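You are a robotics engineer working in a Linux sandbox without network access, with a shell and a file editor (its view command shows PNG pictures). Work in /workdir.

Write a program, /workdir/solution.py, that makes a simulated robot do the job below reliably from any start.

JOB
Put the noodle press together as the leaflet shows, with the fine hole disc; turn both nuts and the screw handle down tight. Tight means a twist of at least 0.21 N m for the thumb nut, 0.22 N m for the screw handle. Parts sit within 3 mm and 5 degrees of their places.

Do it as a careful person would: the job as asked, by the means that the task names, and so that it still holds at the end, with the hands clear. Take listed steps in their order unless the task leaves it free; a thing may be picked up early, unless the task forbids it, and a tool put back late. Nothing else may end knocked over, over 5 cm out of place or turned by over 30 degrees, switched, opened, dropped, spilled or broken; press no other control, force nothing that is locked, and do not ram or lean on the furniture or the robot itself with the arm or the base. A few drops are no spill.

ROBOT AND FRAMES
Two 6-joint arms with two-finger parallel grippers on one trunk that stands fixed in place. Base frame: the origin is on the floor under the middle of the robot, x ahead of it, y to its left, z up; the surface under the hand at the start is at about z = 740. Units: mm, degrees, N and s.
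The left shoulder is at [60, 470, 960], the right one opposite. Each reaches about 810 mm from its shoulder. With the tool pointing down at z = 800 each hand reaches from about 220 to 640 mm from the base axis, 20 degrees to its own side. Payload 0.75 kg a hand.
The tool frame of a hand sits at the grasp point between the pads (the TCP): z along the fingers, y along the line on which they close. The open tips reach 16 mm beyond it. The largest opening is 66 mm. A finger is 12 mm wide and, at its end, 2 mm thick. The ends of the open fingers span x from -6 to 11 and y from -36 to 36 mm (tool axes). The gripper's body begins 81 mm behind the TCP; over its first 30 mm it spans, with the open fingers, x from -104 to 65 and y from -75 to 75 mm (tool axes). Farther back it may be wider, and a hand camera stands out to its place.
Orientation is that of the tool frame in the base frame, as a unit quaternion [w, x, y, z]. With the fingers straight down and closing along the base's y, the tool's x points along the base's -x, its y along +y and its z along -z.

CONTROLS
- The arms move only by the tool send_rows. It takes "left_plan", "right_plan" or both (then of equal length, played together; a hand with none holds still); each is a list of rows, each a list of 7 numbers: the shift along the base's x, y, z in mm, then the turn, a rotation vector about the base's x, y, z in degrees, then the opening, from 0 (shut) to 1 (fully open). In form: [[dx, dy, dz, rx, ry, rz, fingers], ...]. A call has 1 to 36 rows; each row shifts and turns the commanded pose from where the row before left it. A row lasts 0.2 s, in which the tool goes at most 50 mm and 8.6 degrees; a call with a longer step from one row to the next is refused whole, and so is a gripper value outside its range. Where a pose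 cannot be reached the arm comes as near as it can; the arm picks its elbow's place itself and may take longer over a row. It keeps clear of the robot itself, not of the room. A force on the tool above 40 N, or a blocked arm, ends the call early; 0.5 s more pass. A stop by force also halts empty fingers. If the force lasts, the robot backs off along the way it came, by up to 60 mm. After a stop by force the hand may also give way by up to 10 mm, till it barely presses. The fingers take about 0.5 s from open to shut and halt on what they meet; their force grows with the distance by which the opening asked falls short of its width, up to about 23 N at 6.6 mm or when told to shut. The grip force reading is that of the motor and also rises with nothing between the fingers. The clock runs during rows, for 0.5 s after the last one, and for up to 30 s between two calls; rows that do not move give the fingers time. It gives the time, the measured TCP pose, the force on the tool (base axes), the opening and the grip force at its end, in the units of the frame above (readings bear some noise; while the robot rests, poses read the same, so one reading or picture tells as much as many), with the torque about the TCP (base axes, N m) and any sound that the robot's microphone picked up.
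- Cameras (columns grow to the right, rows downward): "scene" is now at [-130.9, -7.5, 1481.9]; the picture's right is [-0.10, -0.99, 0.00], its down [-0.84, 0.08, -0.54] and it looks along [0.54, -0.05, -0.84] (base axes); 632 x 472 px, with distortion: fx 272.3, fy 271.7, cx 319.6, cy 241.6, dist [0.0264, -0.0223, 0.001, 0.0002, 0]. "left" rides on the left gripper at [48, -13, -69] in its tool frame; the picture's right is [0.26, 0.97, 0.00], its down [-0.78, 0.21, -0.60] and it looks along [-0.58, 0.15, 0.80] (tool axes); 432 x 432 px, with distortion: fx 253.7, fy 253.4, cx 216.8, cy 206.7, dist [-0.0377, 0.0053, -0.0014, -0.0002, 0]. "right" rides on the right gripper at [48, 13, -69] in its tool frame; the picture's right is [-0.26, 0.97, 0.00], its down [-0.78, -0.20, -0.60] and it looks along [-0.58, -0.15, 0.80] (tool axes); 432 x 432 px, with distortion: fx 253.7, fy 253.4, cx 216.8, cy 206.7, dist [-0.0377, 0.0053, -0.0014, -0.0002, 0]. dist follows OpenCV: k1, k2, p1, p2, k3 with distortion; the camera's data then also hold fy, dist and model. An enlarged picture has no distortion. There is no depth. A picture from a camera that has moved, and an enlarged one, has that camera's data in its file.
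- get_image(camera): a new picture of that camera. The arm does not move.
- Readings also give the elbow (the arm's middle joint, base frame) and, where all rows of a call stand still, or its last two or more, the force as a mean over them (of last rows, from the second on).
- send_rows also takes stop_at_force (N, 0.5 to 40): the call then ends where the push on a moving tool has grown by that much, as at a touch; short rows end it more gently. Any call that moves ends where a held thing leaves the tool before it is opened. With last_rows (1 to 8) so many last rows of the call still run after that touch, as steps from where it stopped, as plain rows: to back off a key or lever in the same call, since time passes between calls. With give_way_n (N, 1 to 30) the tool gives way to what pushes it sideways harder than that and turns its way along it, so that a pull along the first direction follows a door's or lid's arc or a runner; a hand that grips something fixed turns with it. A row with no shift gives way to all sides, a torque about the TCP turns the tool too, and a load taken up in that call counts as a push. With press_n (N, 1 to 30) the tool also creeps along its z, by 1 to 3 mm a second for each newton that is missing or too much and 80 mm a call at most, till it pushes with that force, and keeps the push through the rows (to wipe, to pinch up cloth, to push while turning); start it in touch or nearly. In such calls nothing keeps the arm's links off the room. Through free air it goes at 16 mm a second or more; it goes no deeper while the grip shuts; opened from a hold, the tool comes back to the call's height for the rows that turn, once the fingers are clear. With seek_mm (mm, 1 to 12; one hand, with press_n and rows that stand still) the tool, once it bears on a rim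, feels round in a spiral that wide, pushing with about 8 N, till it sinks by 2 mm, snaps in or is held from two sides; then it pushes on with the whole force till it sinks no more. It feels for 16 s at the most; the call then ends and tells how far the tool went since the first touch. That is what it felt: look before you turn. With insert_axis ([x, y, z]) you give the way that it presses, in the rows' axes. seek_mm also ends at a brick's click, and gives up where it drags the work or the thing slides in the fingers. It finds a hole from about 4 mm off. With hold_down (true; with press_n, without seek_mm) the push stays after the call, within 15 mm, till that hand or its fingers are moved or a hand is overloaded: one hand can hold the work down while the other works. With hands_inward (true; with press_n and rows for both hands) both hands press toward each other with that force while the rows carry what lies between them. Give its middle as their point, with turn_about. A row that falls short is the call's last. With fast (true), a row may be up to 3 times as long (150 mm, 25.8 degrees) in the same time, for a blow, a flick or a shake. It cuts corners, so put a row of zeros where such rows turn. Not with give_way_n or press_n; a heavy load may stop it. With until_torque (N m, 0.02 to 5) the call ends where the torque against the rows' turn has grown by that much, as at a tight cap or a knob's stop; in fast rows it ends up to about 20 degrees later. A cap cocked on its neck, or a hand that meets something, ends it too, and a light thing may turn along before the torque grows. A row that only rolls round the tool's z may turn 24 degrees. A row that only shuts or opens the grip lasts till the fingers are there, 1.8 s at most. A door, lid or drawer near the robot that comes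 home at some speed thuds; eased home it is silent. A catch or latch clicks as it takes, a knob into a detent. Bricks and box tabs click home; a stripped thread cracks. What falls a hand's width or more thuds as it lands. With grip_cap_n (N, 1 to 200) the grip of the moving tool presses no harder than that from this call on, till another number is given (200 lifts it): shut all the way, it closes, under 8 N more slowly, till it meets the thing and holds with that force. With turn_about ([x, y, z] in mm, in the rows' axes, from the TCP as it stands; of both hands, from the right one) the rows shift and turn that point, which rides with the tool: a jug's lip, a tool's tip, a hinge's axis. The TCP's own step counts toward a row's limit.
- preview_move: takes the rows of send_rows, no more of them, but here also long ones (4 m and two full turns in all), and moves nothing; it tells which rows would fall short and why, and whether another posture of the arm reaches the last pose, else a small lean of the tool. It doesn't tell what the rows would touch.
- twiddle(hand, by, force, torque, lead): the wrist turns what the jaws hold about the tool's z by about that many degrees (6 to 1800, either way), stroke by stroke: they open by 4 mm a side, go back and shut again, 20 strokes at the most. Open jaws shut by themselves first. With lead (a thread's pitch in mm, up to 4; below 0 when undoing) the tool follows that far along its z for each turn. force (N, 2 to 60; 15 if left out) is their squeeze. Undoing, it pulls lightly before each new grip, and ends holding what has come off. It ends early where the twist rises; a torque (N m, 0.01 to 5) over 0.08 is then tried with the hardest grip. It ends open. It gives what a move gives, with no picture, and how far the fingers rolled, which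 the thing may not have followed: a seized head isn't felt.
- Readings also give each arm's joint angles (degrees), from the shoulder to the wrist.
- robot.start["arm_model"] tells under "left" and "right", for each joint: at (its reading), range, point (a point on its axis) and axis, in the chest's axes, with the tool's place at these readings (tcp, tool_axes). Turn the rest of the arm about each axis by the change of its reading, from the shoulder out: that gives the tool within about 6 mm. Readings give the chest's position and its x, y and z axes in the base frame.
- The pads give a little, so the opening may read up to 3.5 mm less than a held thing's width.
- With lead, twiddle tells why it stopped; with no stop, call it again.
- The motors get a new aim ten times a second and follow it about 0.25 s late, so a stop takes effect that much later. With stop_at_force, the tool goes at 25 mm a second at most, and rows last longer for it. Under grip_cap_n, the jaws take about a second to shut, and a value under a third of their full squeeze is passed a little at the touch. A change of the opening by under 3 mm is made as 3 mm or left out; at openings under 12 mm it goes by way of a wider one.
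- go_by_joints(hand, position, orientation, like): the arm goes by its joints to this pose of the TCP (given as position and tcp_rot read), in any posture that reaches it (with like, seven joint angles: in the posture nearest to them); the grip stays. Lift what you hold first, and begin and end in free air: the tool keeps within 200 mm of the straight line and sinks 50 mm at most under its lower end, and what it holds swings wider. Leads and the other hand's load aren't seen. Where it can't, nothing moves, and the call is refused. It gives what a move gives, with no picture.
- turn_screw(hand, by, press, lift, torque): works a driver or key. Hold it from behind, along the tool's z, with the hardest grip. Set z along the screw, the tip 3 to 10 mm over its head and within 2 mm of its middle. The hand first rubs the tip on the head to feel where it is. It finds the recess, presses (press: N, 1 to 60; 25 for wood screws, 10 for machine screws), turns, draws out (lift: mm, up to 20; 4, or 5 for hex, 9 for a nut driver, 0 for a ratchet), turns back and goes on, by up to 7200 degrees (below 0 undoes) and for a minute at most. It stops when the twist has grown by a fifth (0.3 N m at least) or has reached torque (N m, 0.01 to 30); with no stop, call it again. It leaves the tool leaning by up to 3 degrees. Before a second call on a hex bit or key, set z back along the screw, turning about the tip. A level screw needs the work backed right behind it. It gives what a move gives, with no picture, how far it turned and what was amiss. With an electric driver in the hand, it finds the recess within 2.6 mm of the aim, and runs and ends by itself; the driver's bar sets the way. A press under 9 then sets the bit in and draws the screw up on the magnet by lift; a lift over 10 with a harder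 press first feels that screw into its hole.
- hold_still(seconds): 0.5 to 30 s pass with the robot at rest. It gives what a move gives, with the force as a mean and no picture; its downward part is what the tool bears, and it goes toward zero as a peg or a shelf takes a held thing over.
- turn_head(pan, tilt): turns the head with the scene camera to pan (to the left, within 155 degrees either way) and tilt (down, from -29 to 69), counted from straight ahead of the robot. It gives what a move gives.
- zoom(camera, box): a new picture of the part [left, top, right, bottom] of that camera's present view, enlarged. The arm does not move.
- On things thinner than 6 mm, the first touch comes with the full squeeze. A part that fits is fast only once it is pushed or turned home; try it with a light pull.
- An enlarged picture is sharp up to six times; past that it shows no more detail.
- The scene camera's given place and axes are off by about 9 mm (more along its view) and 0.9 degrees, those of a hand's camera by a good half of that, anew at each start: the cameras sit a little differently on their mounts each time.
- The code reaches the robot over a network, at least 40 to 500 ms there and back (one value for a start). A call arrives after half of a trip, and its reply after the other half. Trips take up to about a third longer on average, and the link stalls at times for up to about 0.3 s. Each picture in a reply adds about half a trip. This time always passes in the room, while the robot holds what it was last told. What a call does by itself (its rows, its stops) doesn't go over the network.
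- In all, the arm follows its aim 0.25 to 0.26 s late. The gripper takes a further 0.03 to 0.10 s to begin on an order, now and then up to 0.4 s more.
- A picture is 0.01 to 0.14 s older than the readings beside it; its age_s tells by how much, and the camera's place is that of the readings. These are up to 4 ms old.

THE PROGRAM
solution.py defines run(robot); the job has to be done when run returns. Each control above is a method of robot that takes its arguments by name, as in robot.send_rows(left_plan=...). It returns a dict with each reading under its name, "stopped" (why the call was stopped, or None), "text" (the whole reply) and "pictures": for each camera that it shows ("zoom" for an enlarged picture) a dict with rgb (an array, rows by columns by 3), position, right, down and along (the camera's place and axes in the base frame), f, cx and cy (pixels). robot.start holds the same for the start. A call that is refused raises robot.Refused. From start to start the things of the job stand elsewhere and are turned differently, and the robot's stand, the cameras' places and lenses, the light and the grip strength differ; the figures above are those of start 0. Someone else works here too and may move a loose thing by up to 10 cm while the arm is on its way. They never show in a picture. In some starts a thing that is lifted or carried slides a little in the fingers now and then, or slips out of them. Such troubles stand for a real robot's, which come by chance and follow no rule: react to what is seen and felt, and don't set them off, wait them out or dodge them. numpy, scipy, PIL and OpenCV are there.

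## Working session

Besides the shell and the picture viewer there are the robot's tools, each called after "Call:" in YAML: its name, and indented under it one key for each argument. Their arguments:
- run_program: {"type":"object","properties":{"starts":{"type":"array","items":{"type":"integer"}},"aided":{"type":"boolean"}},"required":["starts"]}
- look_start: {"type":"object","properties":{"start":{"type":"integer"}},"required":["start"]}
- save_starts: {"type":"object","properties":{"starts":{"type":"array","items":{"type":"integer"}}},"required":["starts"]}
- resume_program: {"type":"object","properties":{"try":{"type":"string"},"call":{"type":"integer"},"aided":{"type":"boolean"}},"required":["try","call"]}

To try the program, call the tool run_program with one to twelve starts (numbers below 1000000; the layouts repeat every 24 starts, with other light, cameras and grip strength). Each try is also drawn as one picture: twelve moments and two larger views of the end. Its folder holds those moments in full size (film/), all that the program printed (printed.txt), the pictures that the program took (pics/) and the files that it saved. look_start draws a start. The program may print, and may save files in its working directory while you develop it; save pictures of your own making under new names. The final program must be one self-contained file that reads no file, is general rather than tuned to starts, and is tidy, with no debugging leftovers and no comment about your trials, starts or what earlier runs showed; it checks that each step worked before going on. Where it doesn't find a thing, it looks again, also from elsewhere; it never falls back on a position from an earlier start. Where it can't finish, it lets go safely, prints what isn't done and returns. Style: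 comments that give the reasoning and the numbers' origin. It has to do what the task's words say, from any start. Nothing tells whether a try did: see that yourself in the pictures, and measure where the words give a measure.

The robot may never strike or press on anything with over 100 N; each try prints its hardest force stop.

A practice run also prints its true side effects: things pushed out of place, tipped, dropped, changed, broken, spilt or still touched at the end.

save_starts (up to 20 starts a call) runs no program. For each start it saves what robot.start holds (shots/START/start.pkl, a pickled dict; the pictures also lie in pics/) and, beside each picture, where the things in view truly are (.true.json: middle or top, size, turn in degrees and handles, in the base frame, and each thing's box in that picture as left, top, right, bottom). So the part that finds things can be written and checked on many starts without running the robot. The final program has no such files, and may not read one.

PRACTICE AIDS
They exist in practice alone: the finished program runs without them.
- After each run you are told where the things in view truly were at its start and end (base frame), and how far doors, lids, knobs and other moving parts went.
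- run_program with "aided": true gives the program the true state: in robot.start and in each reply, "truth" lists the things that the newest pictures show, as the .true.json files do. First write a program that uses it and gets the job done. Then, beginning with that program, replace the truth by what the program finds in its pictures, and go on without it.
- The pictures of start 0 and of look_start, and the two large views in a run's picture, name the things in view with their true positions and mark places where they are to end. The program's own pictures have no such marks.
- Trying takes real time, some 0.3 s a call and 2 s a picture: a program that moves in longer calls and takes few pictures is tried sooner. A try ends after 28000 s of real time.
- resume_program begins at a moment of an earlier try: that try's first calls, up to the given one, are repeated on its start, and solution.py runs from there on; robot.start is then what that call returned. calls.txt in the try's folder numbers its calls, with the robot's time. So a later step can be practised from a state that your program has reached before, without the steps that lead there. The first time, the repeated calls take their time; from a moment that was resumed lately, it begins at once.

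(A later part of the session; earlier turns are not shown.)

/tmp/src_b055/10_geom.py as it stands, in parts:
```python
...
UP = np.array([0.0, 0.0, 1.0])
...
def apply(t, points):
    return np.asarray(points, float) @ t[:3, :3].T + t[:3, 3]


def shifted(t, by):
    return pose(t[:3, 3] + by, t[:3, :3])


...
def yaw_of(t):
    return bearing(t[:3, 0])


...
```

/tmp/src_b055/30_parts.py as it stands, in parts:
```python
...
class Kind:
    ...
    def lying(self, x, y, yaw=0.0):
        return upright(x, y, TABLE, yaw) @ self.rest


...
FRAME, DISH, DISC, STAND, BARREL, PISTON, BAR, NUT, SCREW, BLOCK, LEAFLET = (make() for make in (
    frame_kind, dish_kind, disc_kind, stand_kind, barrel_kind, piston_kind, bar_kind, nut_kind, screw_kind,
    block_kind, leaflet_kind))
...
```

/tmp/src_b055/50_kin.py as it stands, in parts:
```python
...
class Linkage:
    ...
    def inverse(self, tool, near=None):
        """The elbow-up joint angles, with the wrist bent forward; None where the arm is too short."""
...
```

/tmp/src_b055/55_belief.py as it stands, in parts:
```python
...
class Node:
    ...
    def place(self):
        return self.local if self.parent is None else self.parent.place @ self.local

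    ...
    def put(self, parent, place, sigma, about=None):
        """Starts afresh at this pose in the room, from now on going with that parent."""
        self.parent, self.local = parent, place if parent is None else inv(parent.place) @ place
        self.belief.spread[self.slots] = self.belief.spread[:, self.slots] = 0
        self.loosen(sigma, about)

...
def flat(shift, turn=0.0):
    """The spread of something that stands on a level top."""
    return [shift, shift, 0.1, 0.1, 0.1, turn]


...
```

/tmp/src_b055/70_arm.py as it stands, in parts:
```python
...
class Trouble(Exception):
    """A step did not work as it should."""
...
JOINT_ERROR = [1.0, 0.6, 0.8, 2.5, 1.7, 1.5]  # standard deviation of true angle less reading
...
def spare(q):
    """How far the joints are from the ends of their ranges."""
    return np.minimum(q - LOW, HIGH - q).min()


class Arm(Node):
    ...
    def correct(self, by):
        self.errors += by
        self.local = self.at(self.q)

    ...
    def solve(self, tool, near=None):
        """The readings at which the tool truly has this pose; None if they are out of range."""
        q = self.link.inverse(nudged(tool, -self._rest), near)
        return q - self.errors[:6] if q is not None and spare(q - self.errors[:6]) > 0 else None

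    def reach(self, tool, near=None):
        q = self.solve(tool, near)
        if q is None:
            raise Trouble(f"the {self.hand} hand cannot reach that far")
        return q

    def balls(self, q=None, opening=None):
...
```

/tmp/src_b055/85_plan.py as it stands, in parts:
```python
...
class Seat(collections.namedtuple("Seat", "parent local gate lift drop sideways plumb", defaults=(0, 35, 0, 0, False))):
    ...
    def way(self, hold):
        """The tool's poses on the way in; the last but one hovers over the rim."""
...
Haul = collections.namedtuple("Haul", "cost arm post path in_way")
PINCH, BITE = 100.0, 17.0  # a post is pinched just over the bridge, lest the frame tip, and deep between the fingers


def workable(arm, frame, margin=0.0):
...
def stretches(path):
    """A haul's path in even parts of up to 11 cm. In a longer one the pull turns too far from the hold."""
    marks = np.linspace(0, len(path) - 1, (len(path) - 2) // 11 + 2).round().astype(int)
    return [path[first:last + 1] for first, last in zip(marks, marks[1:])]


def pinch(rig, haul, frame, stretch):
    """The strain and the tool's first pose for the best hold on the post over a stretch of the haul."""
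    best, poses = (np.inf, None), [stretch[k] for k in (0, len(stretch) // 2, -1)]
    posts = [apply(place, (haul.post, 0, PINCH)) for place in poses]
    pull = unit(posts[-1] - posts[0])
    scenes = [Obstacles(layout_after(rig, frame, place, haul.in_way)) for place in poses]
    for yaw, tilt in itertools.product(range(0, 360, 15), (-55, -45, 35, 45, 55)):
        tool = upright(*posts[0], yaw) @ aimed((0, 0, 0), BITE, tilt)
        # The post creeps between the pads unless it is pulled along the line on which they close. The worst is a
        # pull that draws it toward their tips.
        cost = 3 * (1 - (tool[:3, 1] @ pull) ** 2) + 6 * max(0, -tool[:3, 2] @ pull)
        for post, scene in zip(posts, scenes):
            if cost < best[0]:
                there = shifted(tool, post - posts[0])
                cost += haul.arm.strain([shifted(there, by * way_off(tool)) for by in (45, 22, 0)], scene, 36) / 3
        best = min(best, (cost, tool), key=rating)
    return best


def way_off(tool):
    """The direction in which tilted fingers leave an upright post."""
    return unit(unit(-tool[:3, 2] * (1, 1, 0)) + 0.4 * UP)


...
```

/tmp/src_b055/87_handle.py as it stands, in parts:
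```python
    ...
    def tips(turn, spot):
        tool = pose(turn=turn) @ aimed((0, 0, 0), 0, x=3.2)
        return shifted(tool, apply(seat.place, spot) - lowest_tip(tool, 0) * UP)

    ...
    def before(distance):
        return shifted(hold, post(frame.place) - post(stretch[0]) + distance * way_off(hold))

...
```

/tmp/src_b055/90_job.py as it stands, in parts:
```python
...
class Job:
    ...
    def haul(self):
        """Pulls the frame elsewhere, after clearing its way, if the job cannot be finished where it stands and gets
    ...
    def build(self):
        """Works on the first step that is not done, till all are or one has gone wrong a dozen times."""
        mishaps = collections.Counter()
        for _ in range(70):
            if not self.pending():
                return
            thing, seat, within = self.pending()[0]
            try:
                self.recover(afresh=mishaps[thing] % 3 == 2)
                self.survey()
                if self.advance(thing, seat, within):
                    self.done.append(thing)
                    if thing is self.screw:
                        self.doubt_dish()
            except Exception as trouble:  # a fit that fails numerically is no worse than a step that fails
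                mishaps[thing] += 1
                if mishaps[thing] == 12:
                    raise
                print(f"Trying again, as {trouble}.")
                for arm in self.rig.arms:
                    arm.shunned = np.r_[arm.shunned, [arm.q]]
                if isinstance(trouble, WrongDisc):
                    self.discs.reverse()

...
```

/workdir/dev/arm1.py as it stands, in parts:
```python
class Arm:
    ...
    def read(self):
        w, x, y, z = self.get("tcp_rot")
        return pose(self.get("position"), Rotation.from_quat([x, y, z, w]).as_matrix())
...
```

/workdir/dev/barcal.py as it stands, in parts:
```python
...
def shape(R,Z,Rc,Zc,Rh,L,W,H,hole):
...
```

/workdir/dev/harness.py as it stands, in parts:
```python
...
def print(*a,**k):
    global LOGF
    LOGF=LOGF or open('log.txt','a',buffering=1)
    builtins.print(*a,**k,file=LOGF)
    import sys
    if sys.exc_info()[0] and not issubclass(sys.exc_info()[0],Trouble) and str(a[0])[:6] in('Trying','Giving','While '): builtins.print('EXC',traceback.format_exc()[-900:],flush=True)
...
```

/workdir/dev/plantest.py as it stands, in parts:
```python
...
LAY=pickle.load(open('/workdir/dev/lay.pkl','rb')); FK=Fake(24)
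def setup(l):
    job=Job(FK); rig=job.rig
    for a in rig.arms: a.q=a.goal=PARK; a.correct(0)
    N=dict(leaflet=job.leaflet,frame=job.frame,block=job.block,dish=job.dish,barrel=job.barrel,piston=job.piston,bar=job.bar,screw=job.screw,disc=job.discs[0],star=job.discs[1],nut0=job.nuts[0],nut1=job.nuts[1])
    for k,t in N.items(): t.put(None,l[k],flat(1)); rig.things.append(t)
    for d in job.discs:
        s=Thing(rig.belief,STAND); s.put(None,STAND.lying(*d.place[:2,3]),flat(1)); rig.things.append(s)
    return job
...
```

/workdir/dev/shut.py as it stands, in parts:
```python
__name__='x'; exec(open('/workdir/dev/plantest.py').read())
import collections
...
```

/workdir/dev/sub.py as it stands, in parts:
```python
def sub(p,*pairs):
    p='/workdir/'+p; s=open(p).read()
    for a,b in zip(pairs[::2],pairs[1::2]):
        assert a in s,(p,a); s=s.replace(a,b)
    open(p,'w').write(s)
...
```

```bash
cd /workdir; cat src/87_handle.py; cat dev/plantest.py
```

```text
# ---------------------------------------------------------------- taking and putting

def check_way_up(rig, arm, thing):
    """From afar, a nut or the bar looks much the same either way up; from near, one of the two fits better."""
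    def merit(fit):
        return fit.merit * min(1, 0.5 + colour_share(view, colours(view), thing.kind, fit.place)[0])

    view = rig.picture(arm.camera, thing)
    doubt = rig.belief.expect(thing, arm.camera)[1] + np.diag(np.square([2, 2, 2, 3, 3, 2]))
    starts = [thing.place] + [thing.place @ turned_about(pose(), z * UP, (180, 0, 0))
                              for z in (thing.shape.middle[2], thing.kind.bulk[0, 2])]
    same, *overs = (locate(view, thing.shape, start, doubt, rig.blockers(view, thing)) for start in starts)
    over = max(overs, key=merit)
    if merit(over) > max(merit(same), 0.5):
        thing.put(None, over.place, [2, 2, 1, 2, 2, 2])
        raise Trouble(f"the {thing.name} lies the other way up")


def approach(rig, arm, thing, grip):
    """Brings the open fingers round a thing, looking again as they come nearer."""
    def over(height):
        tool = thing.place @ grip.hold
        return shifted(tool, height * way_out(tool, grip.backward))

    rig.travel(arm, arm.reach(over(60)))
    if thing.moved and thing.parent is None and thing.kind in FROM_BELOW:
        check_way_up(rig, arm, thing)
    rig.confirm(arm.camera, thing)
    arm.glide(over(30), 12)
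    rig.confirm(arm.camera, thing)
    for _ in range(3):
        arm.settle(over(16), -10 * way_out(arm.place, grip.backward))
        rig.confirm(arm.camera, thing)
        if norm(gap(arm.place, over(16))[:2]) < 1:
            break
    arm.glide(over(0), 5)


def holds(arm, width):
    """The pads give, so the opening reads up to 3.5 mm less than the width that they hold."""
    return max(width - 4.5, 0.4) < arm.reading("opening") < width + 2


def look_at_load(rig, arm):
    """Finds how the thing lies in the fingers. It may have slid along the pads, or swung between them."""
    thing = arm.load
    if not holds(arm, arm.held.width):
        rig.forget(thing)
        raise Trouble(f"the {thing.name} is no longer in the fingers")
    for doubt in (1, 4):
        thing.loosen([doubt, 0.2, doubt, doubt, 2 * doubt, doubt / 2], arm.place)
        if rig.look(arm.camera, thing):
            return
    view, pads = arm.camera.shoot(), apply(arm.place, (2, 0, 9))
    doubt, blockers = np.diag(np.square([4, 4, 4, 5, 5, 5])), rig.blockers(view, thing)
    starts = [turned_about(thing.place, pads, angle * arm.place[:3, 1]) for angle in range(-90, 91, 10)]
    starts += [shifted(thing.place, -slid * UP) for slid in (8, 16, 24)]
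    fits = [locate(view, thing.shape, start, doubt, blockers) for start in starts]
    # A pose in which little of the thing shows fits too easily.
    best = max(fits, key=lambda fit: fit.merit * (fit.count > 0.4 * max(other.count for other in fits)))
    if best.merit < 0.5:
        raise Trouble(f"the {thing.name} is not as it should be in the fingers")
    thing.put(arm, best.place, [3, 1, 3, 2, 4, 2], arm.place)
    rig.observe(view, thing, start=best.place)


def as_planned(arm, hold):
    """Whether the held thing lies within 4 mm and 8 degrees of this hold."""
    return norm(gap(arm.load.place @ hold, arm.place) * (1, 1, 1, 0.5, 0.5, 0.5)) < 4


def grasp(rig, arm, thing, grip):
    arm.grip(grip.opening)
    approach(rig, arm, thing, grip)
    if thing.kind is DISC and hole_count(arm.camera.shoot(thing.outline), thing) < FEW_HOLES:
        raise WrongDisc("that is not the fine hole disc")
    if lowest_tip(arm.place, grip.opening) < TABLE + 1:
        arm.push(shifted(arm.place, -2.5 * UP))
    arm.grip(0)
    if not holds(arm, grip.width):
        raise Trouble(f"the fingers missed the {thing.name}")
    # Closing draws the thing to the middle between the fingers.
    thing.put(arm, thing.place, [1, 1.5, 1, 2, 2, 1], arm.place)
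    arm.load, arm.held, thing.raised, thing.refuted = thing, grip, 0.0, []
    arm.relax()


def pick(rig, arm, thing, grip):
    if arm.load is thing:
        return
    # What has toppled is held off its middle, so it is lifted till it would hang free if it swung.
    height = HOVER if grip.backward else 60 if thing.toppled else 25
    rig.park(rig.other(arm))
    grasp(rig, arm, thing, grip)
    start = shifted(arm.place, arm.overreach(arm.place, thing.kind))
    if norm(gap(arm.place, start)) > 3:
        arm.glide(shifted(start, 3 * UP), 5)
    # Under a load the stretched arm sags by up to 2 cm; each move makes up for what the last one lacked.
    lifted = shifted(start, height * UP)
    for _ in range(3):
        arm.glide(lifted, 6)
        if gap(arm.place, lifted)[2] < (4 if grip.backward else 8):
            break
    if gap(arm.place, lifted)[2] > 20:
        let_go(arm, None, thing.place, flat(3, 3))
        raise Trouble(f"the {arm.hand} hand does not lift the {thing.name}")
    look_at_load(rig, arm)


def turn_over(rig, thing):
    """Takes a thing that lies upside down, and passes it to the other hand, which so has it the right way up."""
    takes = sorted(Planner(rig, thing, choice=FROM_BELOW[thing.kind]).options(rig.arms), key=rating)
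    arm, grip = next(((arm, grip) for _, arm, grip in takes if meeting(rig, thing, arm, grip.hold)[2]), (None, None))
    if grip:
        pick(rig, arm, thing, grip)
        _, tool, grip = meeting(rig, thing, arm, arm.hold.hold)
    if not grip:
        raise Trouble(f"the {thing.name} cannot be turned over")
    rig.travel(arm, arm.reach(tool))
    look_at_load(rig, arm)
    arm.rest()
    grasp(rig, rig.other(arm), thing, grip)
    arm.load = None
    arm.grip(released(arm.held))
    arm.glide(shifted(arm.place, 50 * way_out(arm.place, True)), 6)
    look_at_load(rig, rig.other(arm))
    rig.park(arm)


def let_go(arm, parent, place, sigma):
    """Opens the fingers; the thing is then taken to lie at that place."""
    arm.relax()
    arm.load.put(parent, place, sigma)
    arm.load = None
    arm.grip(released(arm.held))


def misfit(thing, seat):
    """How far a thing is from its seat: sideways, in height, and in tilt."""
    off = inv(seat.place) @ thing.place
    return norm(off[:2, 3]), off[2, 3], tilt_of(off)


def seated(thing, seat):
    aside, height, tilt = misfit(thing, seat)
    # The barrel holds the piston true to 0.6 mm, but may itself have moved by its 2.6 mm of play since it was seen.
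    most = 6 if thing.kind is PISTON else 3
    # The tilt of a flat thing is seen only to some degrees, but one that is cocked also stands high.
    return thing.parent is seat.parent and aside < most and -5 < height < most and tilt < 7


def inspect(rig, arm, thing, doubt, views=1):
    """Finds how a thing sits on the frame, in so many pictures from farther off and from different sides."""
    frame, seen = thing.root, 0
    for arm, rolls in itertools.product((arm, rig.other(arm)), ((-30, 0, 30), (-150, -120, 120, 150), (-90, -60, 60, 90))):
        if seen == views:
            break
        rig.park(rig.other(arm))
        q = rig.vantage(arm, thing.outline, 230, rolls, but=thing)
        if q is not None:
            rig.travel(arm, q)
            arm.grip(WIDEST)
            rig.confirm(arm.camera, frame)
            thing.loosen(np.multiply(doubt, not seen))
            seen += thing in rig.look(arm.camera, frame, thing, points=thing.outline)
    if not seen:
        rig.forget(thing)
        raise Trouble(f"the {thing.name} is not where it was put")


def lay_down(rig, arm, seat):
    """Puts the held thing on the table."""
    thing = arm.load
    rig.travel(arm, arm.reach(seat.way(inv(thing.local))[0]))
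    look_at_load(rig, arm)
    _, hover, down = seat.way(inv(thing.local))
    arm.glide(hover, 8)
    for depth in (4, 9):
        if arm.push(shifted(down, -depth * UP))[2] < -2.5:
            break
    if misfit(thing, seat)[1] > 8:
        raise Trouble(f"something lies where the {thing.name} was to go")
    let_go(arm, None, shifted(seat.place, gap(seat.place, thing.place)[:3] * (1, 1, 0)), flat(3, 3))
    arm.glide(shifted(arm.place, 30 * way_out(arm.place)), 8)
    rig.confirm(arm.camera, thing)


def set_down(rig, arm):
    """Lowers what the hand holds, however that hangs, on the freest spot within reach, till it touches."""
    thing, obstacles = arm.load, rig.obstacles(arm)
    # It may fall over, so the spots are well inside the table's edge and the scene camera's view.
    spots = grid(np.arange(rig.near + 110, 580, 35), np.arange(-420, 421, 35), [TABLE + 10])
    for spot in sorted(spots, key=lambda spot: -obstacles.room(np.array([[*spot, 0]]), table=False, enough=130)):
        for roll in (0, 90, -90):
            tool = upright(*spot, bearing(spot - arm.link.shoulder) + roll) @ aimed((0, 0, 0), 0)
            height = min(apply(tool @ thing.local, thing.kind.balls[:, :3])[:, 2].min(), lowest_tip(tool, WIDEST))
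            way = [shifted(tool, (TABLE + by - height) * UP) for by in (70, *range(20, -21, -5))]
            if arm.strain([way[0], way[4]], obstacles, load=thing.kind) < 3:
                rig.travel(arm, arm.reach(way[0]))
                for tool in way[1:]:
                    if arm.push(tool, 5)[2] < -5:
                        break
                let_go(arm, None, thing.place, flat(10, 10))
                arm.glide(way[0], 8)
                rig.forget(thing)
                return
    raise Trouble(f"there is no room to put the {thing.name} down")


def bring(rig, arm, seat):
    """Carries the held thing to just over the rim of its seat."""
    def way():
        return seat.way(inv(arm.load.local))

    hold = inv(arm.load.local)
    rig.travel(arm, arm.reach(way()[0]))
    look_at_load(rig, arm)
    if not as_planned(arm, hold) and np.isinf(Planner(rig, arm.load).strain(arm, arm.hold, seat)):
        raise Trouble(f"the {arm.load.name} has slid in the fingers")
    for k in range(1, len(way()) - 1):
        rig.confirm(arm.camera, seat.parent.root)
        arm.glide(way()[k], 10)
    rig.confirm(arm.camera, seat.parent.root)


def line_up(rig, arm, seat, within):
    """Brings the held thing to rest over the rim, true to a picture that shows it together with its seat."""
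    def hover():
        return seat.way(inv(thing.local))[-2]

    thing = arm.load
    # What counts is the part of it that meets the rim: for the bar, that is its two ends.
    rim = [(-STUD, 0, 0), (STUD, 0, 0)] if thing.kind is BAR else [(0, 0, 0)]
    for _ in range(5):
        arm.settle(hover(), within=min(within, 0.7))
        thing.loosen([0.3, 0.1, 0.3, 0.2, 0.5, 0.2], arm.place)
        points = np.r_[thing.outline, thing.outline - (HOVER + 12) * UP, [seat.place[:3, 3]]]
        seen = rig.look(arm.camera, seat.parent, thing, points=points)
        if thing not in seen:
            look_at_load(rig, arm)
        if seat.parent not in seen:  # a nut hides all of the frame that is near it
            rig.confirm(arm.camera, seat.parent.root)
        off = apply(thing.place, rim) - apply(hover() @ thing.local, rim)
        if np.linalg.norm(off[:, :2], axis=1).max() < within:
            break


def lower(rig, arm, seat, within):
    """Lowers the held thing into its seat. Where it is caught on the rim, it is lifted and lined up again: as seen
    from other sides, if a roll of the wrist gives those, and then a little to each side in turn."""
    def height():
        return (arm.place - seat.way(inv(arm.load.local))[-1])[2, 3]

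    beyond = 4 if seat.plumb else 0 if seat.drop else 2
    aims = [seat.turned(arm.load.kind, angle) for angle in ((0, 70, -70) if seat.plumb else (0, 0))]
    aims += [seat._replace(local=shifted(seat.local, aside)) for aside in ring_of(1.5 * within, 0, 5)[[0, 2, 4, 1, 3]]]
    for aim in aims:
        if arm.solve(aim.way(inv(arm.load.local))[-2], arm.goal) is None:
            continue
        line_up(rig, arm, aim, within)
        start, depth = arm.place, height()
        # The joints are soft, about 0.6 N a millimetre, so a few millimetres beyond a touch press but lightly.
        for down in [down for down in (HOVER + 7, HOVER + 12) if down < depth] + [depth + beyond]:
            if arm.push(shifted(start, -down * UP))[2] < -9:
                break
        if seat.plumb:  # caught on top of its thread, it may have slid up between the pads
            look_at_load(rig, arm)
        if height() < 4.5:
            return
        arm.push(start)
    raise Trouble(f"the {arm.load.name} does not go in")


def tamp(rig, arm, disc, seat):
    """A disc may wedge aslant in the ring. A fingertip on its high edge tips it flat; which edge that is
    hardly shows from above, so each side is pressed in turn."""
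    def tips(turn, spot):
        tool = pose(turn=turn) @ aimed((0, 0, 0), 0, x=3.2)
        return shifted(tool, apply(seat.place, spot) - lowest_tip(tool, 0) * UP)

    spots, obstacles = ring_of(15, 4, 6), Obstacles(rig.layout(but=[disc]))
    turns = [rot((0, 0, yaw)) @ rot((0, tilt, 0)) for yaw in range(0, 360, 20) for tilt in (0, -15, 15, -30, 30)]
    strain, turn = min(((arm.strain([tips(turn, spot + 24 * UP) for spot in spots], obstacles, 0, 8), turn)
                        for turn in turns), key=rating)
    if np.isfinite(strain):
        rig.park(rig.other(arm))
        rig.travel(arm, arm.reach(tips(turn, 70 * UP)))
        arm.grip(0)
        rig.confirm(arm.camera, seat.parent)
        for spot in spots:
            arm.settle(tips(turn, spot + 26 * UP), within=1.5)
            arm.push(tips(turn, spot))
            arm.push(tips(turn, spot + 26 * UP), 6)
        disc.put(seat.parent, seat.place, flat(0.5))


def see_to(rig, arm, thing, seat, views):
    """Takes a better look at a part that does not seem to sit right."""
    if thing.kind is DISC:
        tamp(rig, arm, thing, seat)
    inspect(rig, arm, thing, [2, 2, 3, 4, 4, 1], views)


def insert(rig, arm, seat, within):
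    """Lowers the held thing, which is over the rim of its seat, lets go and sees how it sits."""
    thing = arm.load
    lower(rig, arm, seat, within)
    if seat.plumb:
        # A nut or the screw stays on the start of its thread, with the fingers round it.
        let_go(arm, seat.parent, thing.place, [1.5, 1.5, 2, 3, 3, 0.5])
    elif seat.sideways:
        let_go(arm, seat.parent, seat.place, flat(2, 0.5))
        arm.glide(shifted(arm.place, 45 * way_out(arm.place, True)), 5)
    else:
        let_go(arm, seat.parent, seat.place, [1.5, 1.5, 2, 3, 3, 0.5])
        arm.glide(shifted(arm.place, 25 * way_out(arm.place)), 6)
        rig.confirm(arm.camera, thing.root)
        if not (rig.look(arm.camera, thing) and seated(thing, seat)):
            see_to(rig, arm, thing, seat, views=1)


def centre(rig, arm, dish, seat, within, allowed):
    """Nothing guides the dish to the middle of the base, and it may shift as the fingers open. So it is measured
    from two sides, and taken again till it lies within allowed, which grows with each try."""
    for allowed in (*np.linspace(allowed, 2.4, 4), np.inf):
        inspect(rig, arm, dish, flat(2.5), views=2)
        options = list(Planner(rig, dish).options(rig.arms)) if allowed < misfit(dish, seat)[0] < 20 else []
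        if not options:
            return
        _, arm, grip = min(options, key=rating)
        pick(rig, arm, dish, grip)
        insert(rig, arm, seat.turned(DISH, yaw_of(dish.place) - yaw_of(seat.place)), within)


def pull(rig, frame, haul, stretch):
    """Pinches the post and pulls the frame along one stretch, leg by leg, or till the post creeps in the fingers."""
    def post(place):
        return apply(place, (haul.post, 0, PINCH))

    def before(distance):
        return shifted(hold, post(frame.place) - post(stretch[0]) + distance * way_off(hold))

    def check(good, mishap):
        # The fingers are wedges: the deeper the post of 14 mm lies between them, the less their opening reads.
        if not (good and 6 < arm.reading("opening") < 16):
            raise Trouble(mishap)

    arm, hold = haul.arm, pinch(rig, haul, frame, stretch)[1]
    if hold is None:
        raise Trouble("the fingers do not get at the frame's post")
    arm.grip(36)
    rig.travel(arm, arm.reach(before(55)))
    rig.confirm(arm.camera, frame)
    arm.settle(before(28), -10 * way_off(hold), within=1.5)
    rig.confirm(arm.camera, frame)
    arm.glide(before(0), 5)
    try:
        arm.grip(0)
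        check(True, "the fingers missed the post")
        start, lag = shifted(arm.place, -post(frame.place)), np.zeros(3)
        for place in [*stretch[2:-1:2], *stretch[-1:] * 4]:
            was = arm.place
            # The frame takes up to 25 N, under which the soft arm trails its command by up to 10 cm.
            # Each leg allows for the last one's lag.
            lag = arm.push(shifted(start, post(place) + lag), 5) * (1, 1, 0)
            frame.local = towed(frame.place, haul.post, gap(was, arm.place)[:3] * (1, 1, 0))
            frame.loosen([3, 3, 1, 1, 1, 3])
            rig.confirm(arm.camera, frame)
            check(tilt_of(frame.place) < 6 and norm(lag) < 125, "the frame does not follow")
            crept = (apply(arm.place, (2, 0, TIP - BITE)) - post(frame.place)) @ way_off(hold)
            if not -14 < crept < 7 or norm(post(frame.place) - post(stretch[-1])) < 6:
                break
    finally:
        arm.relax()
        arm.grip(36)
        arm.glide(shifted(arm.place, 45 * way_off(hold)), 8)
        frame.put(None, FRAME.lying(*frame.place[:2, 3], yaw_of(frame.place)), flat(4, 3))
    rig.confirm(arm.camera, frame)


def drag(rig, frame, haul):
    """Takes the frame along a haul's path, with a new hold on its post for each stretch."""
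    post = (haul.post, 0, PINCH)
    track = np.array([apply(place, post) for place in haul.path])
    rig.park(rig.other(haul.arm))
    for _ in range(10):
        path = [frame.place]
        for point in track[cdist(track, [apply(frame.place, post)]).argmin() + 1:]:
            path.append(towed(path[-1], haul.post, (point - apply(path[-1], post)) * (1, 1, 0)))
        if len(path) < 2 + workable(haul.arm, frame.place, 8):
            return
        pull(rig, frame, haul, stretches(path)[0])
    raise Trouble("the frame does not follow")
# offline: run the planning logic on layouts, teleporting things
exec(open('/workdir/dev/tools.py').read()); exec(open('/workdir/dev/top.py').read())
exec(open('/workdir/dev/offl.py').read().split("def pano")[0].split('\n',2)[2])
LAY=pickle.load(open('/workdir/dev/lay.pkl','rb')); FK=Fake(24)
def setup(l):
    job=Job(FK); rig=job.rig
    for a in rig.arms: a.q=a.goal=PARK; a.correct(0)
    N=dict(leaflet=job.leaflet,frame=job.frame,block=job.block,dish=job.dish,barrel=job.barrel,piston=job.piston,bar=job.bar,screw=job.screw,disc=job.discs[0],star=job.discs[1],nut0=job.nuts[0],nut1=job.nuts[1])
    for k,t in N.items(): t.put(None,l[k],flat(1)); rig.things.append(t)
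    for d in job.discs:
        s=Thing(rig.belief,STAND); s.put(None,STAND.lying(*d.place[:2,3]),flat(1)); rig.things.append(s)
    return job
def randlay(seed):
    r=np.random.default_rng(seed); l0=LAY[r.integers(12)]; l={k:l0[k] for k in('leaflet','block','disc','star')}
    c=l0['leaflet'][1,3]; cy=l0['star'][1,3]-190; near=l0['star'][0,3]-25
    def fit(k,kind,xs,ys,room):
        for _ in range(2000):
            p=kind.lying(r.uniform(*xs),cy+r.uniform(*ys),r.uniform(0,360)); b=moved_balls(p,kind.balls)
            m=apply(p,kind.shape.middle)
            if b[:,0].min()>near-(15 if k!='screw' else 50) and abs(m[1])<545 and min(norm(m[:2]-(60,y)) for y in(470,-470))<720 and (inv(l['leaflet'])@[*m,1])[2]>40 and Obstacles([(KINDS[n],q) for n,q in l.items()]).room(b,False)>room: l[k]=p; return
        raise Exception(k)
    fit('frame',FRAME,(365,520),(-50,70),15); fit('dish',DISH,(420,620),(280,440),15); fit('bar',BAR,(390,630),(-420,-190),10); fit('screw',SCREW,(280,590),(-350,-40),10)
    fit('barrel',BARREL,(295,660),(-100,300),12); fit('piston',PISTON,(295,630),(-430,-50),12); fit('nut0',NUT,(305,650),(-350,50),10); fit('nut1',NUT,(305,650),(-350,50),10)
    return l
class Done(Exception): pass
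def simulate(n):
    job=setup(LAY[n] if n<12 else randlay(n)); rig=job.rig; F=job.frame; t0=time.time(); out=[]; bad=[]
    rig.near=job.discs[1].place[0,3]-70; G=globals()
    def shift(m): out.append('%s>%d,%d %s%.0f'%(m.thing.name,*m.seat.place[:2,3],m.arm.hand[0],m.cost)); m.thing.put(None,m.seat.place,flat(1))
    def carry(m,w):
        out.append('%s %s%.0f%s'%(m.thing.name,m.arm.hand[0],m.cost,'/t%.0f'%tilt_of(m.grip.hold@pose(turn=(180,0,0))) if m.thing.kind is DISH else '')); m.thing.put(m.seat.parent,m.seat.place,flat(1))
    def drag(rig,F,h): out.append('HAUL %s %d turn %.0f c%.0f'%(h.arm.hand,len(h.path)*10-10,wrap(yaw_of(h.path[-1])-yaw_of(h.path[0])),h.cost)); F.local=h.path[-1]
    def centre(rig,arm,dish,*a):
        o=list(Planner(rig,dish).options(rig.arms)); out.append('(re %s)'%('%.0f'%min(o,key=rating)[0] if o else 'NONE'))
        if not o: bad.append('no repinch%d'%len(job.done))
        if sum(rig.vantage(arm,dish.outline,230,r,but=dish) is not None for r in ((-30, 0, 30), (-150, -120, 120, 150), (-90, -60, 60, 90)))<2: bad.append('few views')
    _r=job.rehearse
    def reh(h=None):
        t=time.time(); r=_r(h)
        if os.environ.get('V'): print('   reh',h and (h.arm.hand,len(h.path),round(h.cost,1),h.path[-1][:2,3].round(),round(yaw_of(h.path[-1])),[t.name for t in h.in_way]),r[0],round(r[1],1),'%.0fs'%(time.time()-t),flush=True)
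        return r
    job.rehearse=reh
    job.shift,job.carry,G['drag'],G['centre'],G['screw_home']=shift,carry,drag,centre,lambda *a:None
    for k in range(40):
        if not job.pending(): break
        thing,seat,w=job.pending()[0]
        try:
            if job.advance(thing,seat,w):
                job.done.append(thing)
                if thing is job.screw: job.doubt_dish()
        except Trouble as t:
            bad.append(str(t)); cv2.imwrite('/tmp/f_%d.png'%n,topview(rig.layout(),'%d %s'%(n,bad),[[(rig.near,-650),(rig.near,650)],ring_of(60,0,5)[:,:2]+thing.middle[:2]])[...,::-1])
            if 'frame' in str(t): break
            thing.put(seat.parent,seat.place,flat(1))
    else: bad.append('LOOP')
    if bad or not os.environ.get('Q'): print(n,'%.0fs'%(time.time()-t0),bad,'; '.join(out),flush=True)
if __name__=='__main__':
  for n in map(int,sys.argv[1:]): simulate(n)
```

```bash
cd /workdir; sed -n 200,290p src/70_arm.py; sed -n 160,168p runs/055_start265/calls.txt; cat > dev/r265.py <<'E'
__name__='x'; exec(open('/workdir/dev/plantest.py').read())
from multiprocessing import Pool
l=dict(LAY[1])
def at(kind,x,y,yaw):
    p=kind.lying(0,0,yaw); return shifted(p,(np.array([x,y,0])-apply(p,kind.shape.middle))*(1,1,0))
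print({k:(v[:2,3].round(),round(yaw_of(v))) for k,v in l.items()})
l['frame']=FRAME.lying(363,-11,45); l['piston']=PISTON.lying(363,-456); l['bar']=BAR.lying(499,-316,120)
def one(seed):
    job=setup(l); rig=job.rig; rig.near=job.discs[1].place[0,3]-70; r=np.random.default_rng(seed)
    for a in rig.arms: a.errors[:6]=r.normal(0,1,6)*JOINT_ERROR*(seed>0); a.correct(0)
    out=[]
    def drag(rig,F,h):
        for part in stretches(h.path)[:1]:
            hold=pinch(rig,h,F,part)[1]
            q=[h.arm.solve(shifted(hold,d*way_off(hold))) for d in (45,55)]
            out.append('%s len %d: spare at 45/55: %s'%(h.arm.hand,len(h.path),[None if x is None else round(spare(x),1) for x in q]))
    def shift(m): out.append('move '+m.thing.name); m.thing.put(None,m.seat.place,flat(1))
    job.shift=shift; globals()['drag']=drag
    print(seed,job.haul(),out,flush=True)
for s in map(int,sys.argv[1:]): one(s)
E
nproc; for s in 0 1 2 3; do (timeout 400 python3 dev/r265.py $s $((s+4)) | tail -2) & done; wait
```

```text
        """A path through these joint angles that starts and ends gently, at most pace mm a row."""
        stops = np.array(stops)
        lengths = [max(norm(gap(self.at(a), self.at(b))[:3]) / pace, abs(b - a).max() / (pace / 5), 1e-6)
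                   for a, b in zip(stops, stops[1:])]
        marks = np.r_[0, np.cumsum(lengths)]
        count = int(marks[-1]) + 3
        speed = np.minimum(np.minimum(np.arange(count), np.arange(count)[::-1]) + 0.7, 3)
        along = np.cumsum(speed) / speed.sum() * marks[-1]
        return np.transpose([np.interp(along, marks, column) for column in stops.T])

    def line(self, tool, pace):
        """The joint angles along the straight line from where the hand is meant to be to this pose."""
        start, path = self.at(self.goal), [self.goal]
        way = gap(start, tool)
        count = int(max(norm(way[:3]), 3 * norm(way[3:])) / pace) + 1
        for k in range(count):
            path.append(self.reach(nudged(start, way * (k + 1) / count), path[-1]))
        return path[1:]

    def glide(self, tool, pace=8.0, learn=1.0, **options):
        return self.follow(self.line(tool, pace), learn, **options)

    def settle(self, tool, onward=-10 * UP, within=0.7):
        """Comes to rest at a pose nearby, each joint arriving the way that it has to go on: then the friction
        is the same each time, and the stroke onward runs straight."""
        q = self.reach(tool, self.goal)
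        stroke = (self.reach(shifted(tool, onward), q) - q) / norm(onward)
        back = RUN_UP * np.where(abs(stroke) > 0.006, np.sign(stroke), (-1, 1, 1, 1, -1, -1)) + 3 * stroke
        # Slowing down keeps the joints from overshooting. The motors ignore a change of aim under some 0.4 mm or
        # degrees, so the wrist wiggles to make the last, short steps count.
        run_up = [q - share * back + (0, 0, 0, 0, 0, wiggle)
                  for share, wiggle in zip((1, 1, 0.8, 0.55, 0.33, 0.17, 0.06, 0), (1.3, 0) * 4)]
        # Each try lands about half a millimetre off by chance, so what is learnt is the mean over the tries.
        for tries in range(9):
            self.follow([*self.eased([self.goal, run_up[0]], 15)[1:], *run_up], max(1 / (tries + 1), 0.3))
            if norm(gap(self.place, tool) * (1, 1, 0.4, 0.7, 0.7, 0.4)) < within * (1 + tries / 8):
                break

    def push(self, tool, pace=3.0):
        """Goes for a pose that may lie beyond a touch; gives the shift that the hand is then short of it."""
        self.glide(tool, pace, learn=0)
        return gap(self.place, tool)[:3]

    def relax(self):
        """Takes the command back to where the hand is, so that it presses on nothing."""
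        step, self.goal = gap(self.command(self.goal), self.command(self.q)), self.q
        self._send([step / 4] * 4)

    def rest(self):
        """Takes the command to the middle of the joints' play, where they do not creep."""
        aim, self.pull = self.command(self.goal), np.zeros(6)
        self._send([gap(aim, self.command(self.goal)) / 2] * 2)

    def roll(self, to, fast=False, **options):
        """Turns the wrist alone, to that angle."""
        count = int(abs(to - self.goal[5]) / (23 if fast else 8.3)) + 1
        return self.follow(np.linspace(self.goal, [*self.goal[:5], to], count + 1)[1:], fast=fast, **options)

    def grip(self, opening):
        if opening != self.order:
            self.order = opening
            self._send([np.zeros(6)] * 2)
160 320.9 s send_rows
161 322.3 s send_rows
162 324.1 s send_rows
163 324.4 s zoom
164 326.0 s send_rows
165 329.6 s send_rows
166 330.0 s zoom
167 330.5 s zoom
168 330.9 s zoom
2
{'leaflet': (array([ 631., -113.]), -87), 'frame': (array([391.,  58.]), 7), 'block': (array([ 361., -330.]), -1), 'dish': (array([620., 393.]), -5), 'barrel': (array([558., 170.]), 2), 'piston': (array([360., -69.]), 0), 'bar': (array([ 399., -305.]), 117), 'screw': (array([581., -65.]), -67), 'disc': (array([354., 294.]), 0), 'star': (array([350., 190.]), 0), 'nut0': (array([ 553., -222.]), 0), 'nut1': (array([ 489., -176.]), 0)}
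0 True ['right len 13: spare at 45/55: [np.float64(4.8), None]']
{'leaflet': (array([ 631., -113.]), -87), 'frame': (array([391.,  58.]), 7), 'block': (array([ 361., -330.]), -1), 'dish': (array([620., 393.]), -5), 'barrel': (array([558., 170.]), 2), 'piston': (array([360., -69.]), 0), 'bar': (array([ 399., -305.]), 117), 'screw': (array([581., -65.]), -67), 'disc': (array([354., 294.]), 0), 'star': (array([350., 190.]), 0), 'nut0': (array([ 553., -222.]), 0), 'nut1': (array([ 489., -176.]), 0)}
2 True ['right len 13: spare at 45/55: [np.float64(4.5), None]']
{'leaflet': (array([ 631., -113.]), -87), 'frame': (array([391.,  58.]), 7), 'block': (array([ 361., -330.]), -1), 'dish': (array([620., 393.]), -5), 'barrel': (array([558., 170.]), 2), 'piston': (array([360., -69.]), 0), 'bar': (array([ 399., -305.]), 117), 'screw': (array([581., -65.]), -67), 'disc': (array([354., 294.]), 0), 'star': (array([350., 190.]), 0), 'nut0': (array([ 553., -222.]), 0), 'nut1': (array([ 489., -176.]), 0)}
3 True ['right len 13: spare at 45/55: [np.float64(5.2), None]']
```

```bash
cd /workdir; cat > /tmp/e1.py <<'E'
exec(open('dev/sub.py').read())
sub('src/70_arm.py','''        if q is None:
            raise Trouble(f"the {self.hand} hand cannot reach that far")
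''','''        if q is None:
            self.shun(self.link.inverse(tool, near))
            raise Trouble(f"the {self.hand} hand cannot reach that far")
''','''    def reach(self, tool, near=None):
''','''    def shun(self, q):
        """Makes later plans keep away from these joint angles, so that a step is not tried the same way again."""
        if q is not None:
            self.shunned = np.r_[self.shunned, [q]]

    def reach(self, tool, near=None):
''')
sub('src/90_job.py','arm.shunned = np.r_[arm.shunned, [arm.q]]','arm.shun(arm.q)')
E
python3 /tmp/e1.py; cat dev/offl.py | head -20; cat > dev/r265b.py <<'E'
import sys; A=sys.argv[1:]; sys.argv=sys.argv[:1]
exec(open('/workdir/dev/r265.py').read())
job=setup(l); rig=job.rig; rig.near=job.discs[1].place[0,3]-70
def drag(rig,F,h):
    hold=pinch(rig,h,F,stretches(h.path)[0])[1]
    q=h.arm.reach(shifted(hold,55*way_off(hold))); print('reached',h.arm.hand,len(h.path),q.round(),round(spare(q),1))
job.shift=lambda m:m.thing.put(None,m.seat.place,flat(1))
for k in range(6):
    try: job.haul(); break
    except Trouble as t: print(k,t,rig.arms[1].shunned.round(),flush=True)
E
tools/build.sh; timeout 400 python3 dev/r265b.py | tail -n +2
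```

```text
# offline survey on the logged tiles
exec(open('/workdir/dev/tools.py').read())
class Fake:
    def __init__(s,st):
        s.L=pickle.load(open(f'/workdir/runs/011_start{st}/log.pkl','rb')); S=pickle.load(open(f'/workdir/shots/{st-24}/start.pkl','rb'))
        s.start=dict(s.L[0]['r'],arm_model=S['arm_model'],pictures=dict(S['pictures'],scene=s.L[0]['pic']))
def pano(rig,L,times=4.5):
    cam=rig.head; pts=grid(ZONE[:,0],ZONE[:,1],[TABLE,TABLE+200]); pts=np.r_[pts,[[850,0,1030]]]
    pixel=cam.sees(pts)[0]; low, high = pixel.min(0).clip(0, cam.size), pixel.max(0).clip(0, cam.size)
    f, centre = cam.whole.f * times, ((cam.whole.cx, cam.whole.cy) - low) * times
    size = tuple(int(v) for v in (high - low) * times)
    ramps = [np.minimum(np.arange(n), np.arange(n)[::-1]).clip(0, 40) for n in cam.size[::-1]]
    feather = np.outer(*ramps).astype(np.float32)[..., None]
    total = np.zeros((*size[::-1], 4), np.float32)
    for e in L[:12]:
        picture=e['pic']; w={'tile':1,'leaflet':.02,'full':.0003}[e['tag']]
        scale = f / picture["f"]
        move = np.c_[np.eye(2) * scale, centre - scale * np.array([picture["cx"], picture["cy"]])]
        total += w*cv2.warpAffine(np.dstack([picture["rgb"] * feather, feather]), move, size)
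    rgb = total[..., :3] / np.maximum(total[..., 3:], 1e-3)
3024 lines
0 the right hand cannot reach that far [[ 42.  69.  24.  33. 119.  51.]]
1 the right hand cannot reach that far [[ 42.  69.  24.  33. 119.  51.]
 [ 42.  69.  24.  33. 119.  51.]]
```

View /workdir/runs/055_start272/film.png

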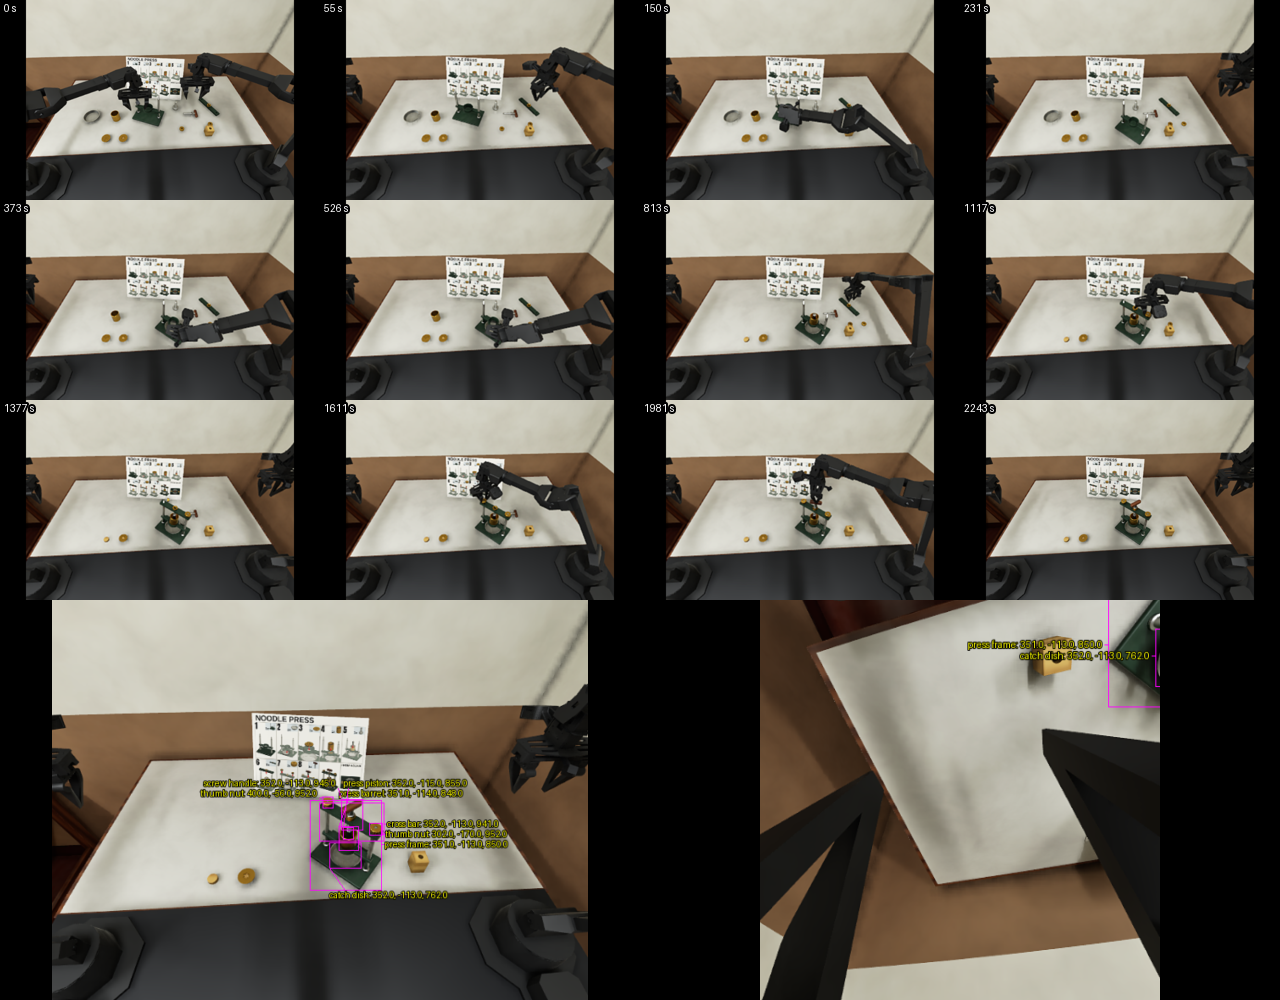

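```bash
cd /workdir; cat dev/sheet.py; for s in 272 273; do echo $s; grep -v 'zoom$' runs/055_start$s/calls.txt | grep -v 'send_rows$' | head; done; head -3 runs/055_start272/calls.txt; ls runs/055_start272/pics | wc -l
```

```text
# usage: sheet.py RUN t0 t1 [max] -> /tmp/a.png, hand pictures taken between robot times t0 and t1 (no logs needed)
import sys,json,glob,os,cv2,numpy as np
d='/workdir/runs/'+sys.argv[1]; t0,t1=map(float,sys.argv[2:4]); most=int(sys.argv[4]) if len(sys.argv)>4 else 30
calls={int(l.split()[0]):(float(l.split()[1]),l.split()[3]) for l in open(d+'/calls.txt') if l[0].isdigit()}
ims=[]
for n,(t,name) in calls.items():
    f=d+'/pics/%03d_zoom.png'%n
    if name=='zoom' and t0<=t<=t1 and os.path.exists(f):
        j=json.load(open(f[:-4]+'.json'))
        if j['position'][2]>1400: continue
        ims.append((n,t,f))
print(len(ims),'pictures')
if len(ims)>most: ims=[ims[int(i)] for i in np.linspace(0,len(ims)-1,most)]
cols=int(os.environ.get('COLS',6)); S=1380//cols; out=np.zeros((-(-len(ims)//cols)*S,cols*S,3),np.uint8)
for k,(n,t,f) in enumerate(ims):
    im=cv2.resize(cv2.imread(f),(S,S),interpolation=cv2.INTER_AREA); cv2.putText(im,'%d %.0fs'%(n,t),(3,14),0,.5,(0,0,255),1)
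    out[k//cols*S:k//cols*S+S,k%cols*S:k%cols*S+S]=im
cv2.imwrite('/tmp/a.png',out)
272
273
1 3.6 s send_rows
2 6.6 s send_rows
3 6.7 s zoom
1250
```

```bash
cd /workdir; cat dev/tools.py | head -12; rm -rf /tmp/gen; mkdir -p /tmp/gen; (timeout 1500 python3 dev/r265b.py > /tmp/gen/out.txt 2>&1 &) ; sleep 8
cat > /tmp/e2.py <<'E'
exec(open('dev/sub.py').read())
sub('src/85_plan.py','for by in (45, 22, 0)], scene, 36) / 3','for by in (STAND_OFF, 22, 0)], scene, 36) / 3',
 'and deep between the fingers\n','and deep between the fingers\nSTAND_OFF = 55.0  # how far from the post the hand arrives, and first looks at it\n')
sub('src/87_handle.py','arm.reach(before(55))','arm.reach(before(STAND_OFF))',
 '''    strain, turn = min(((arm.strain([tips(turn, spot + 24 * UP) for spot in spots], obstacles, 0, 8), turn)
                        for turn in turns), key=rating)''','''    way = [70 * UP, *(spots + 24 * UP)]
    strain, turn = min(((arm.strain([tips(turn, spot) for spot in way], obstacles, 0, 8), turn) for turn in turns), key=rating)''',
 'arm.reach(tips(turn, 70 * UP))','arm.reach(tips(turn, way[0]))')
E
python3 /tmp/e2.py; grep -n 'STAND_OFF' src/*.py; python3 dev/sheet.py 055_start272 1080 1640 42
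```

```text
import pickle,glob,sys,os,time
for _f in sorted(glob.glob('/workdir/src/*.py')):
    exec(compile(open(_f).read(),_f,'exec'))
exec(open('/workdir/dev/draw.py').read())
src/85_plan.py:336:STAND_OFF = 55.0  # how far from the post the hand arrives, and first looks at it
src/85_plan.py:413:                cost += haul.arm.strain([shifted(there, by * way_off(tool)) for by in (STAND_OFF, 22, 0)], scene, 36) / 3
src/87_handle.py:352:    rig.travel(arm, arm.reach(before(STAND_OFF)))
30 pictures
```

View /tmp/a.png

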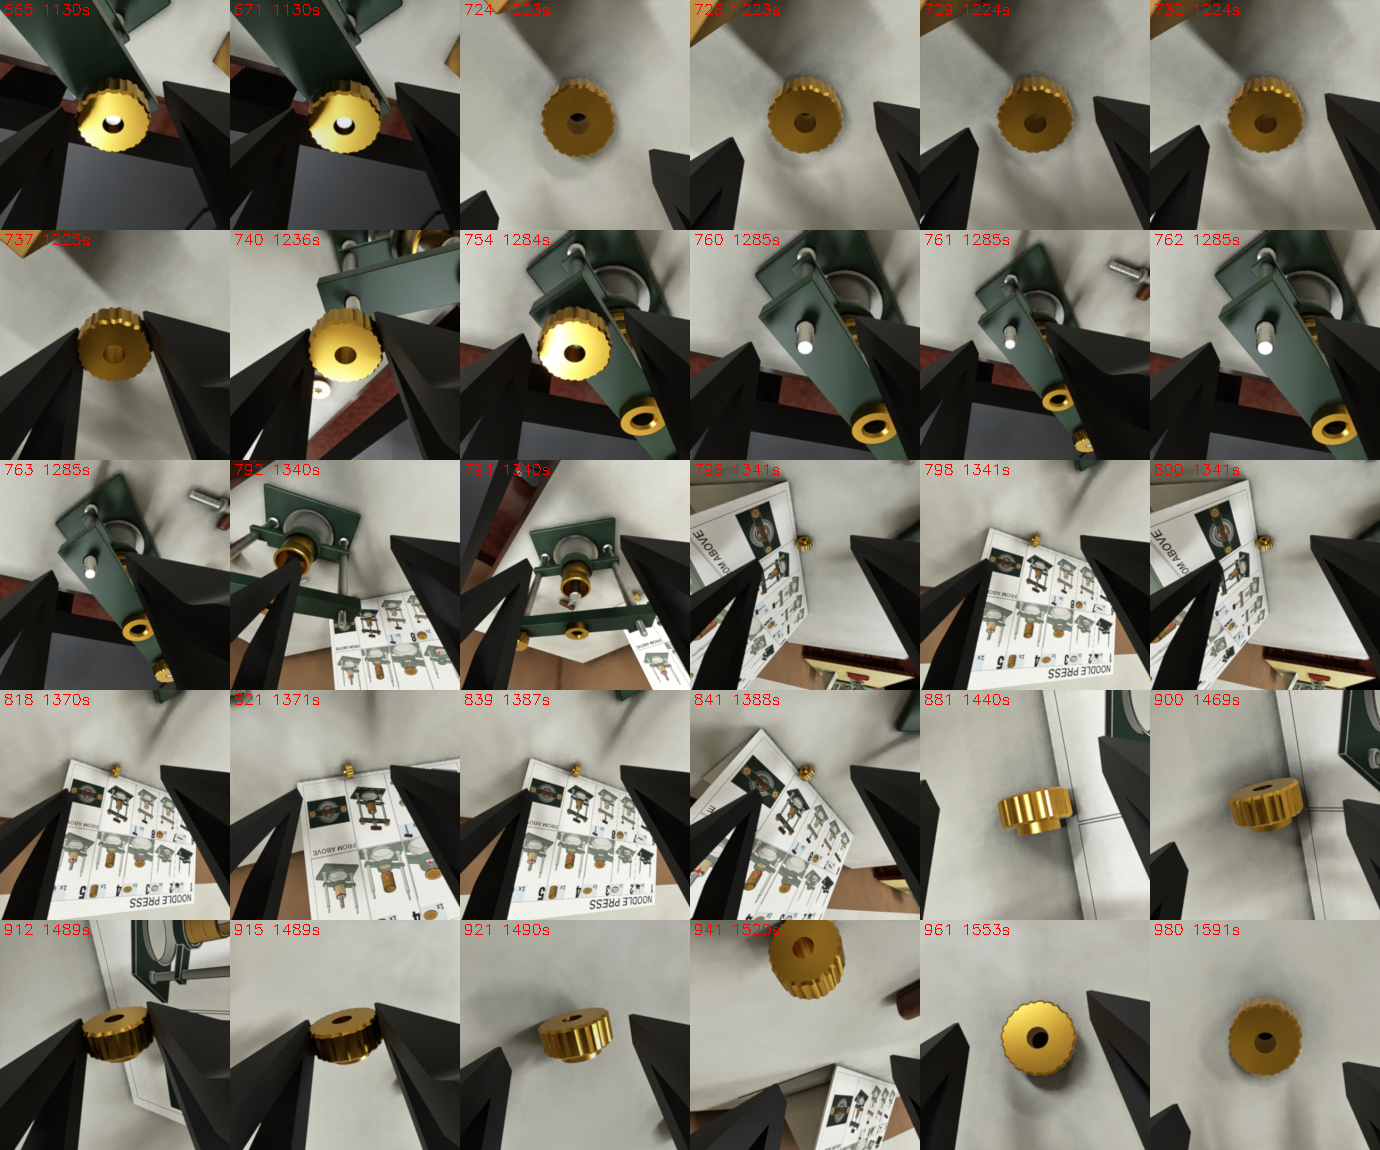

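```bash
cd /workdir; time (timeout 500 python3 dev/r265.py 0 | tail -1); tail -n +2 /tmp/gen/out.txt
```

```text
0 True ['right len 13: spare at 45/55: [np.float64(17.4), np.float64(16.3)]']
0 the right hand cannot reach that far [[ 42.  69.  24.  33. 119.  51.]]
real	2m23.342s
user	2m21.786s
sys	0m0.050s
```

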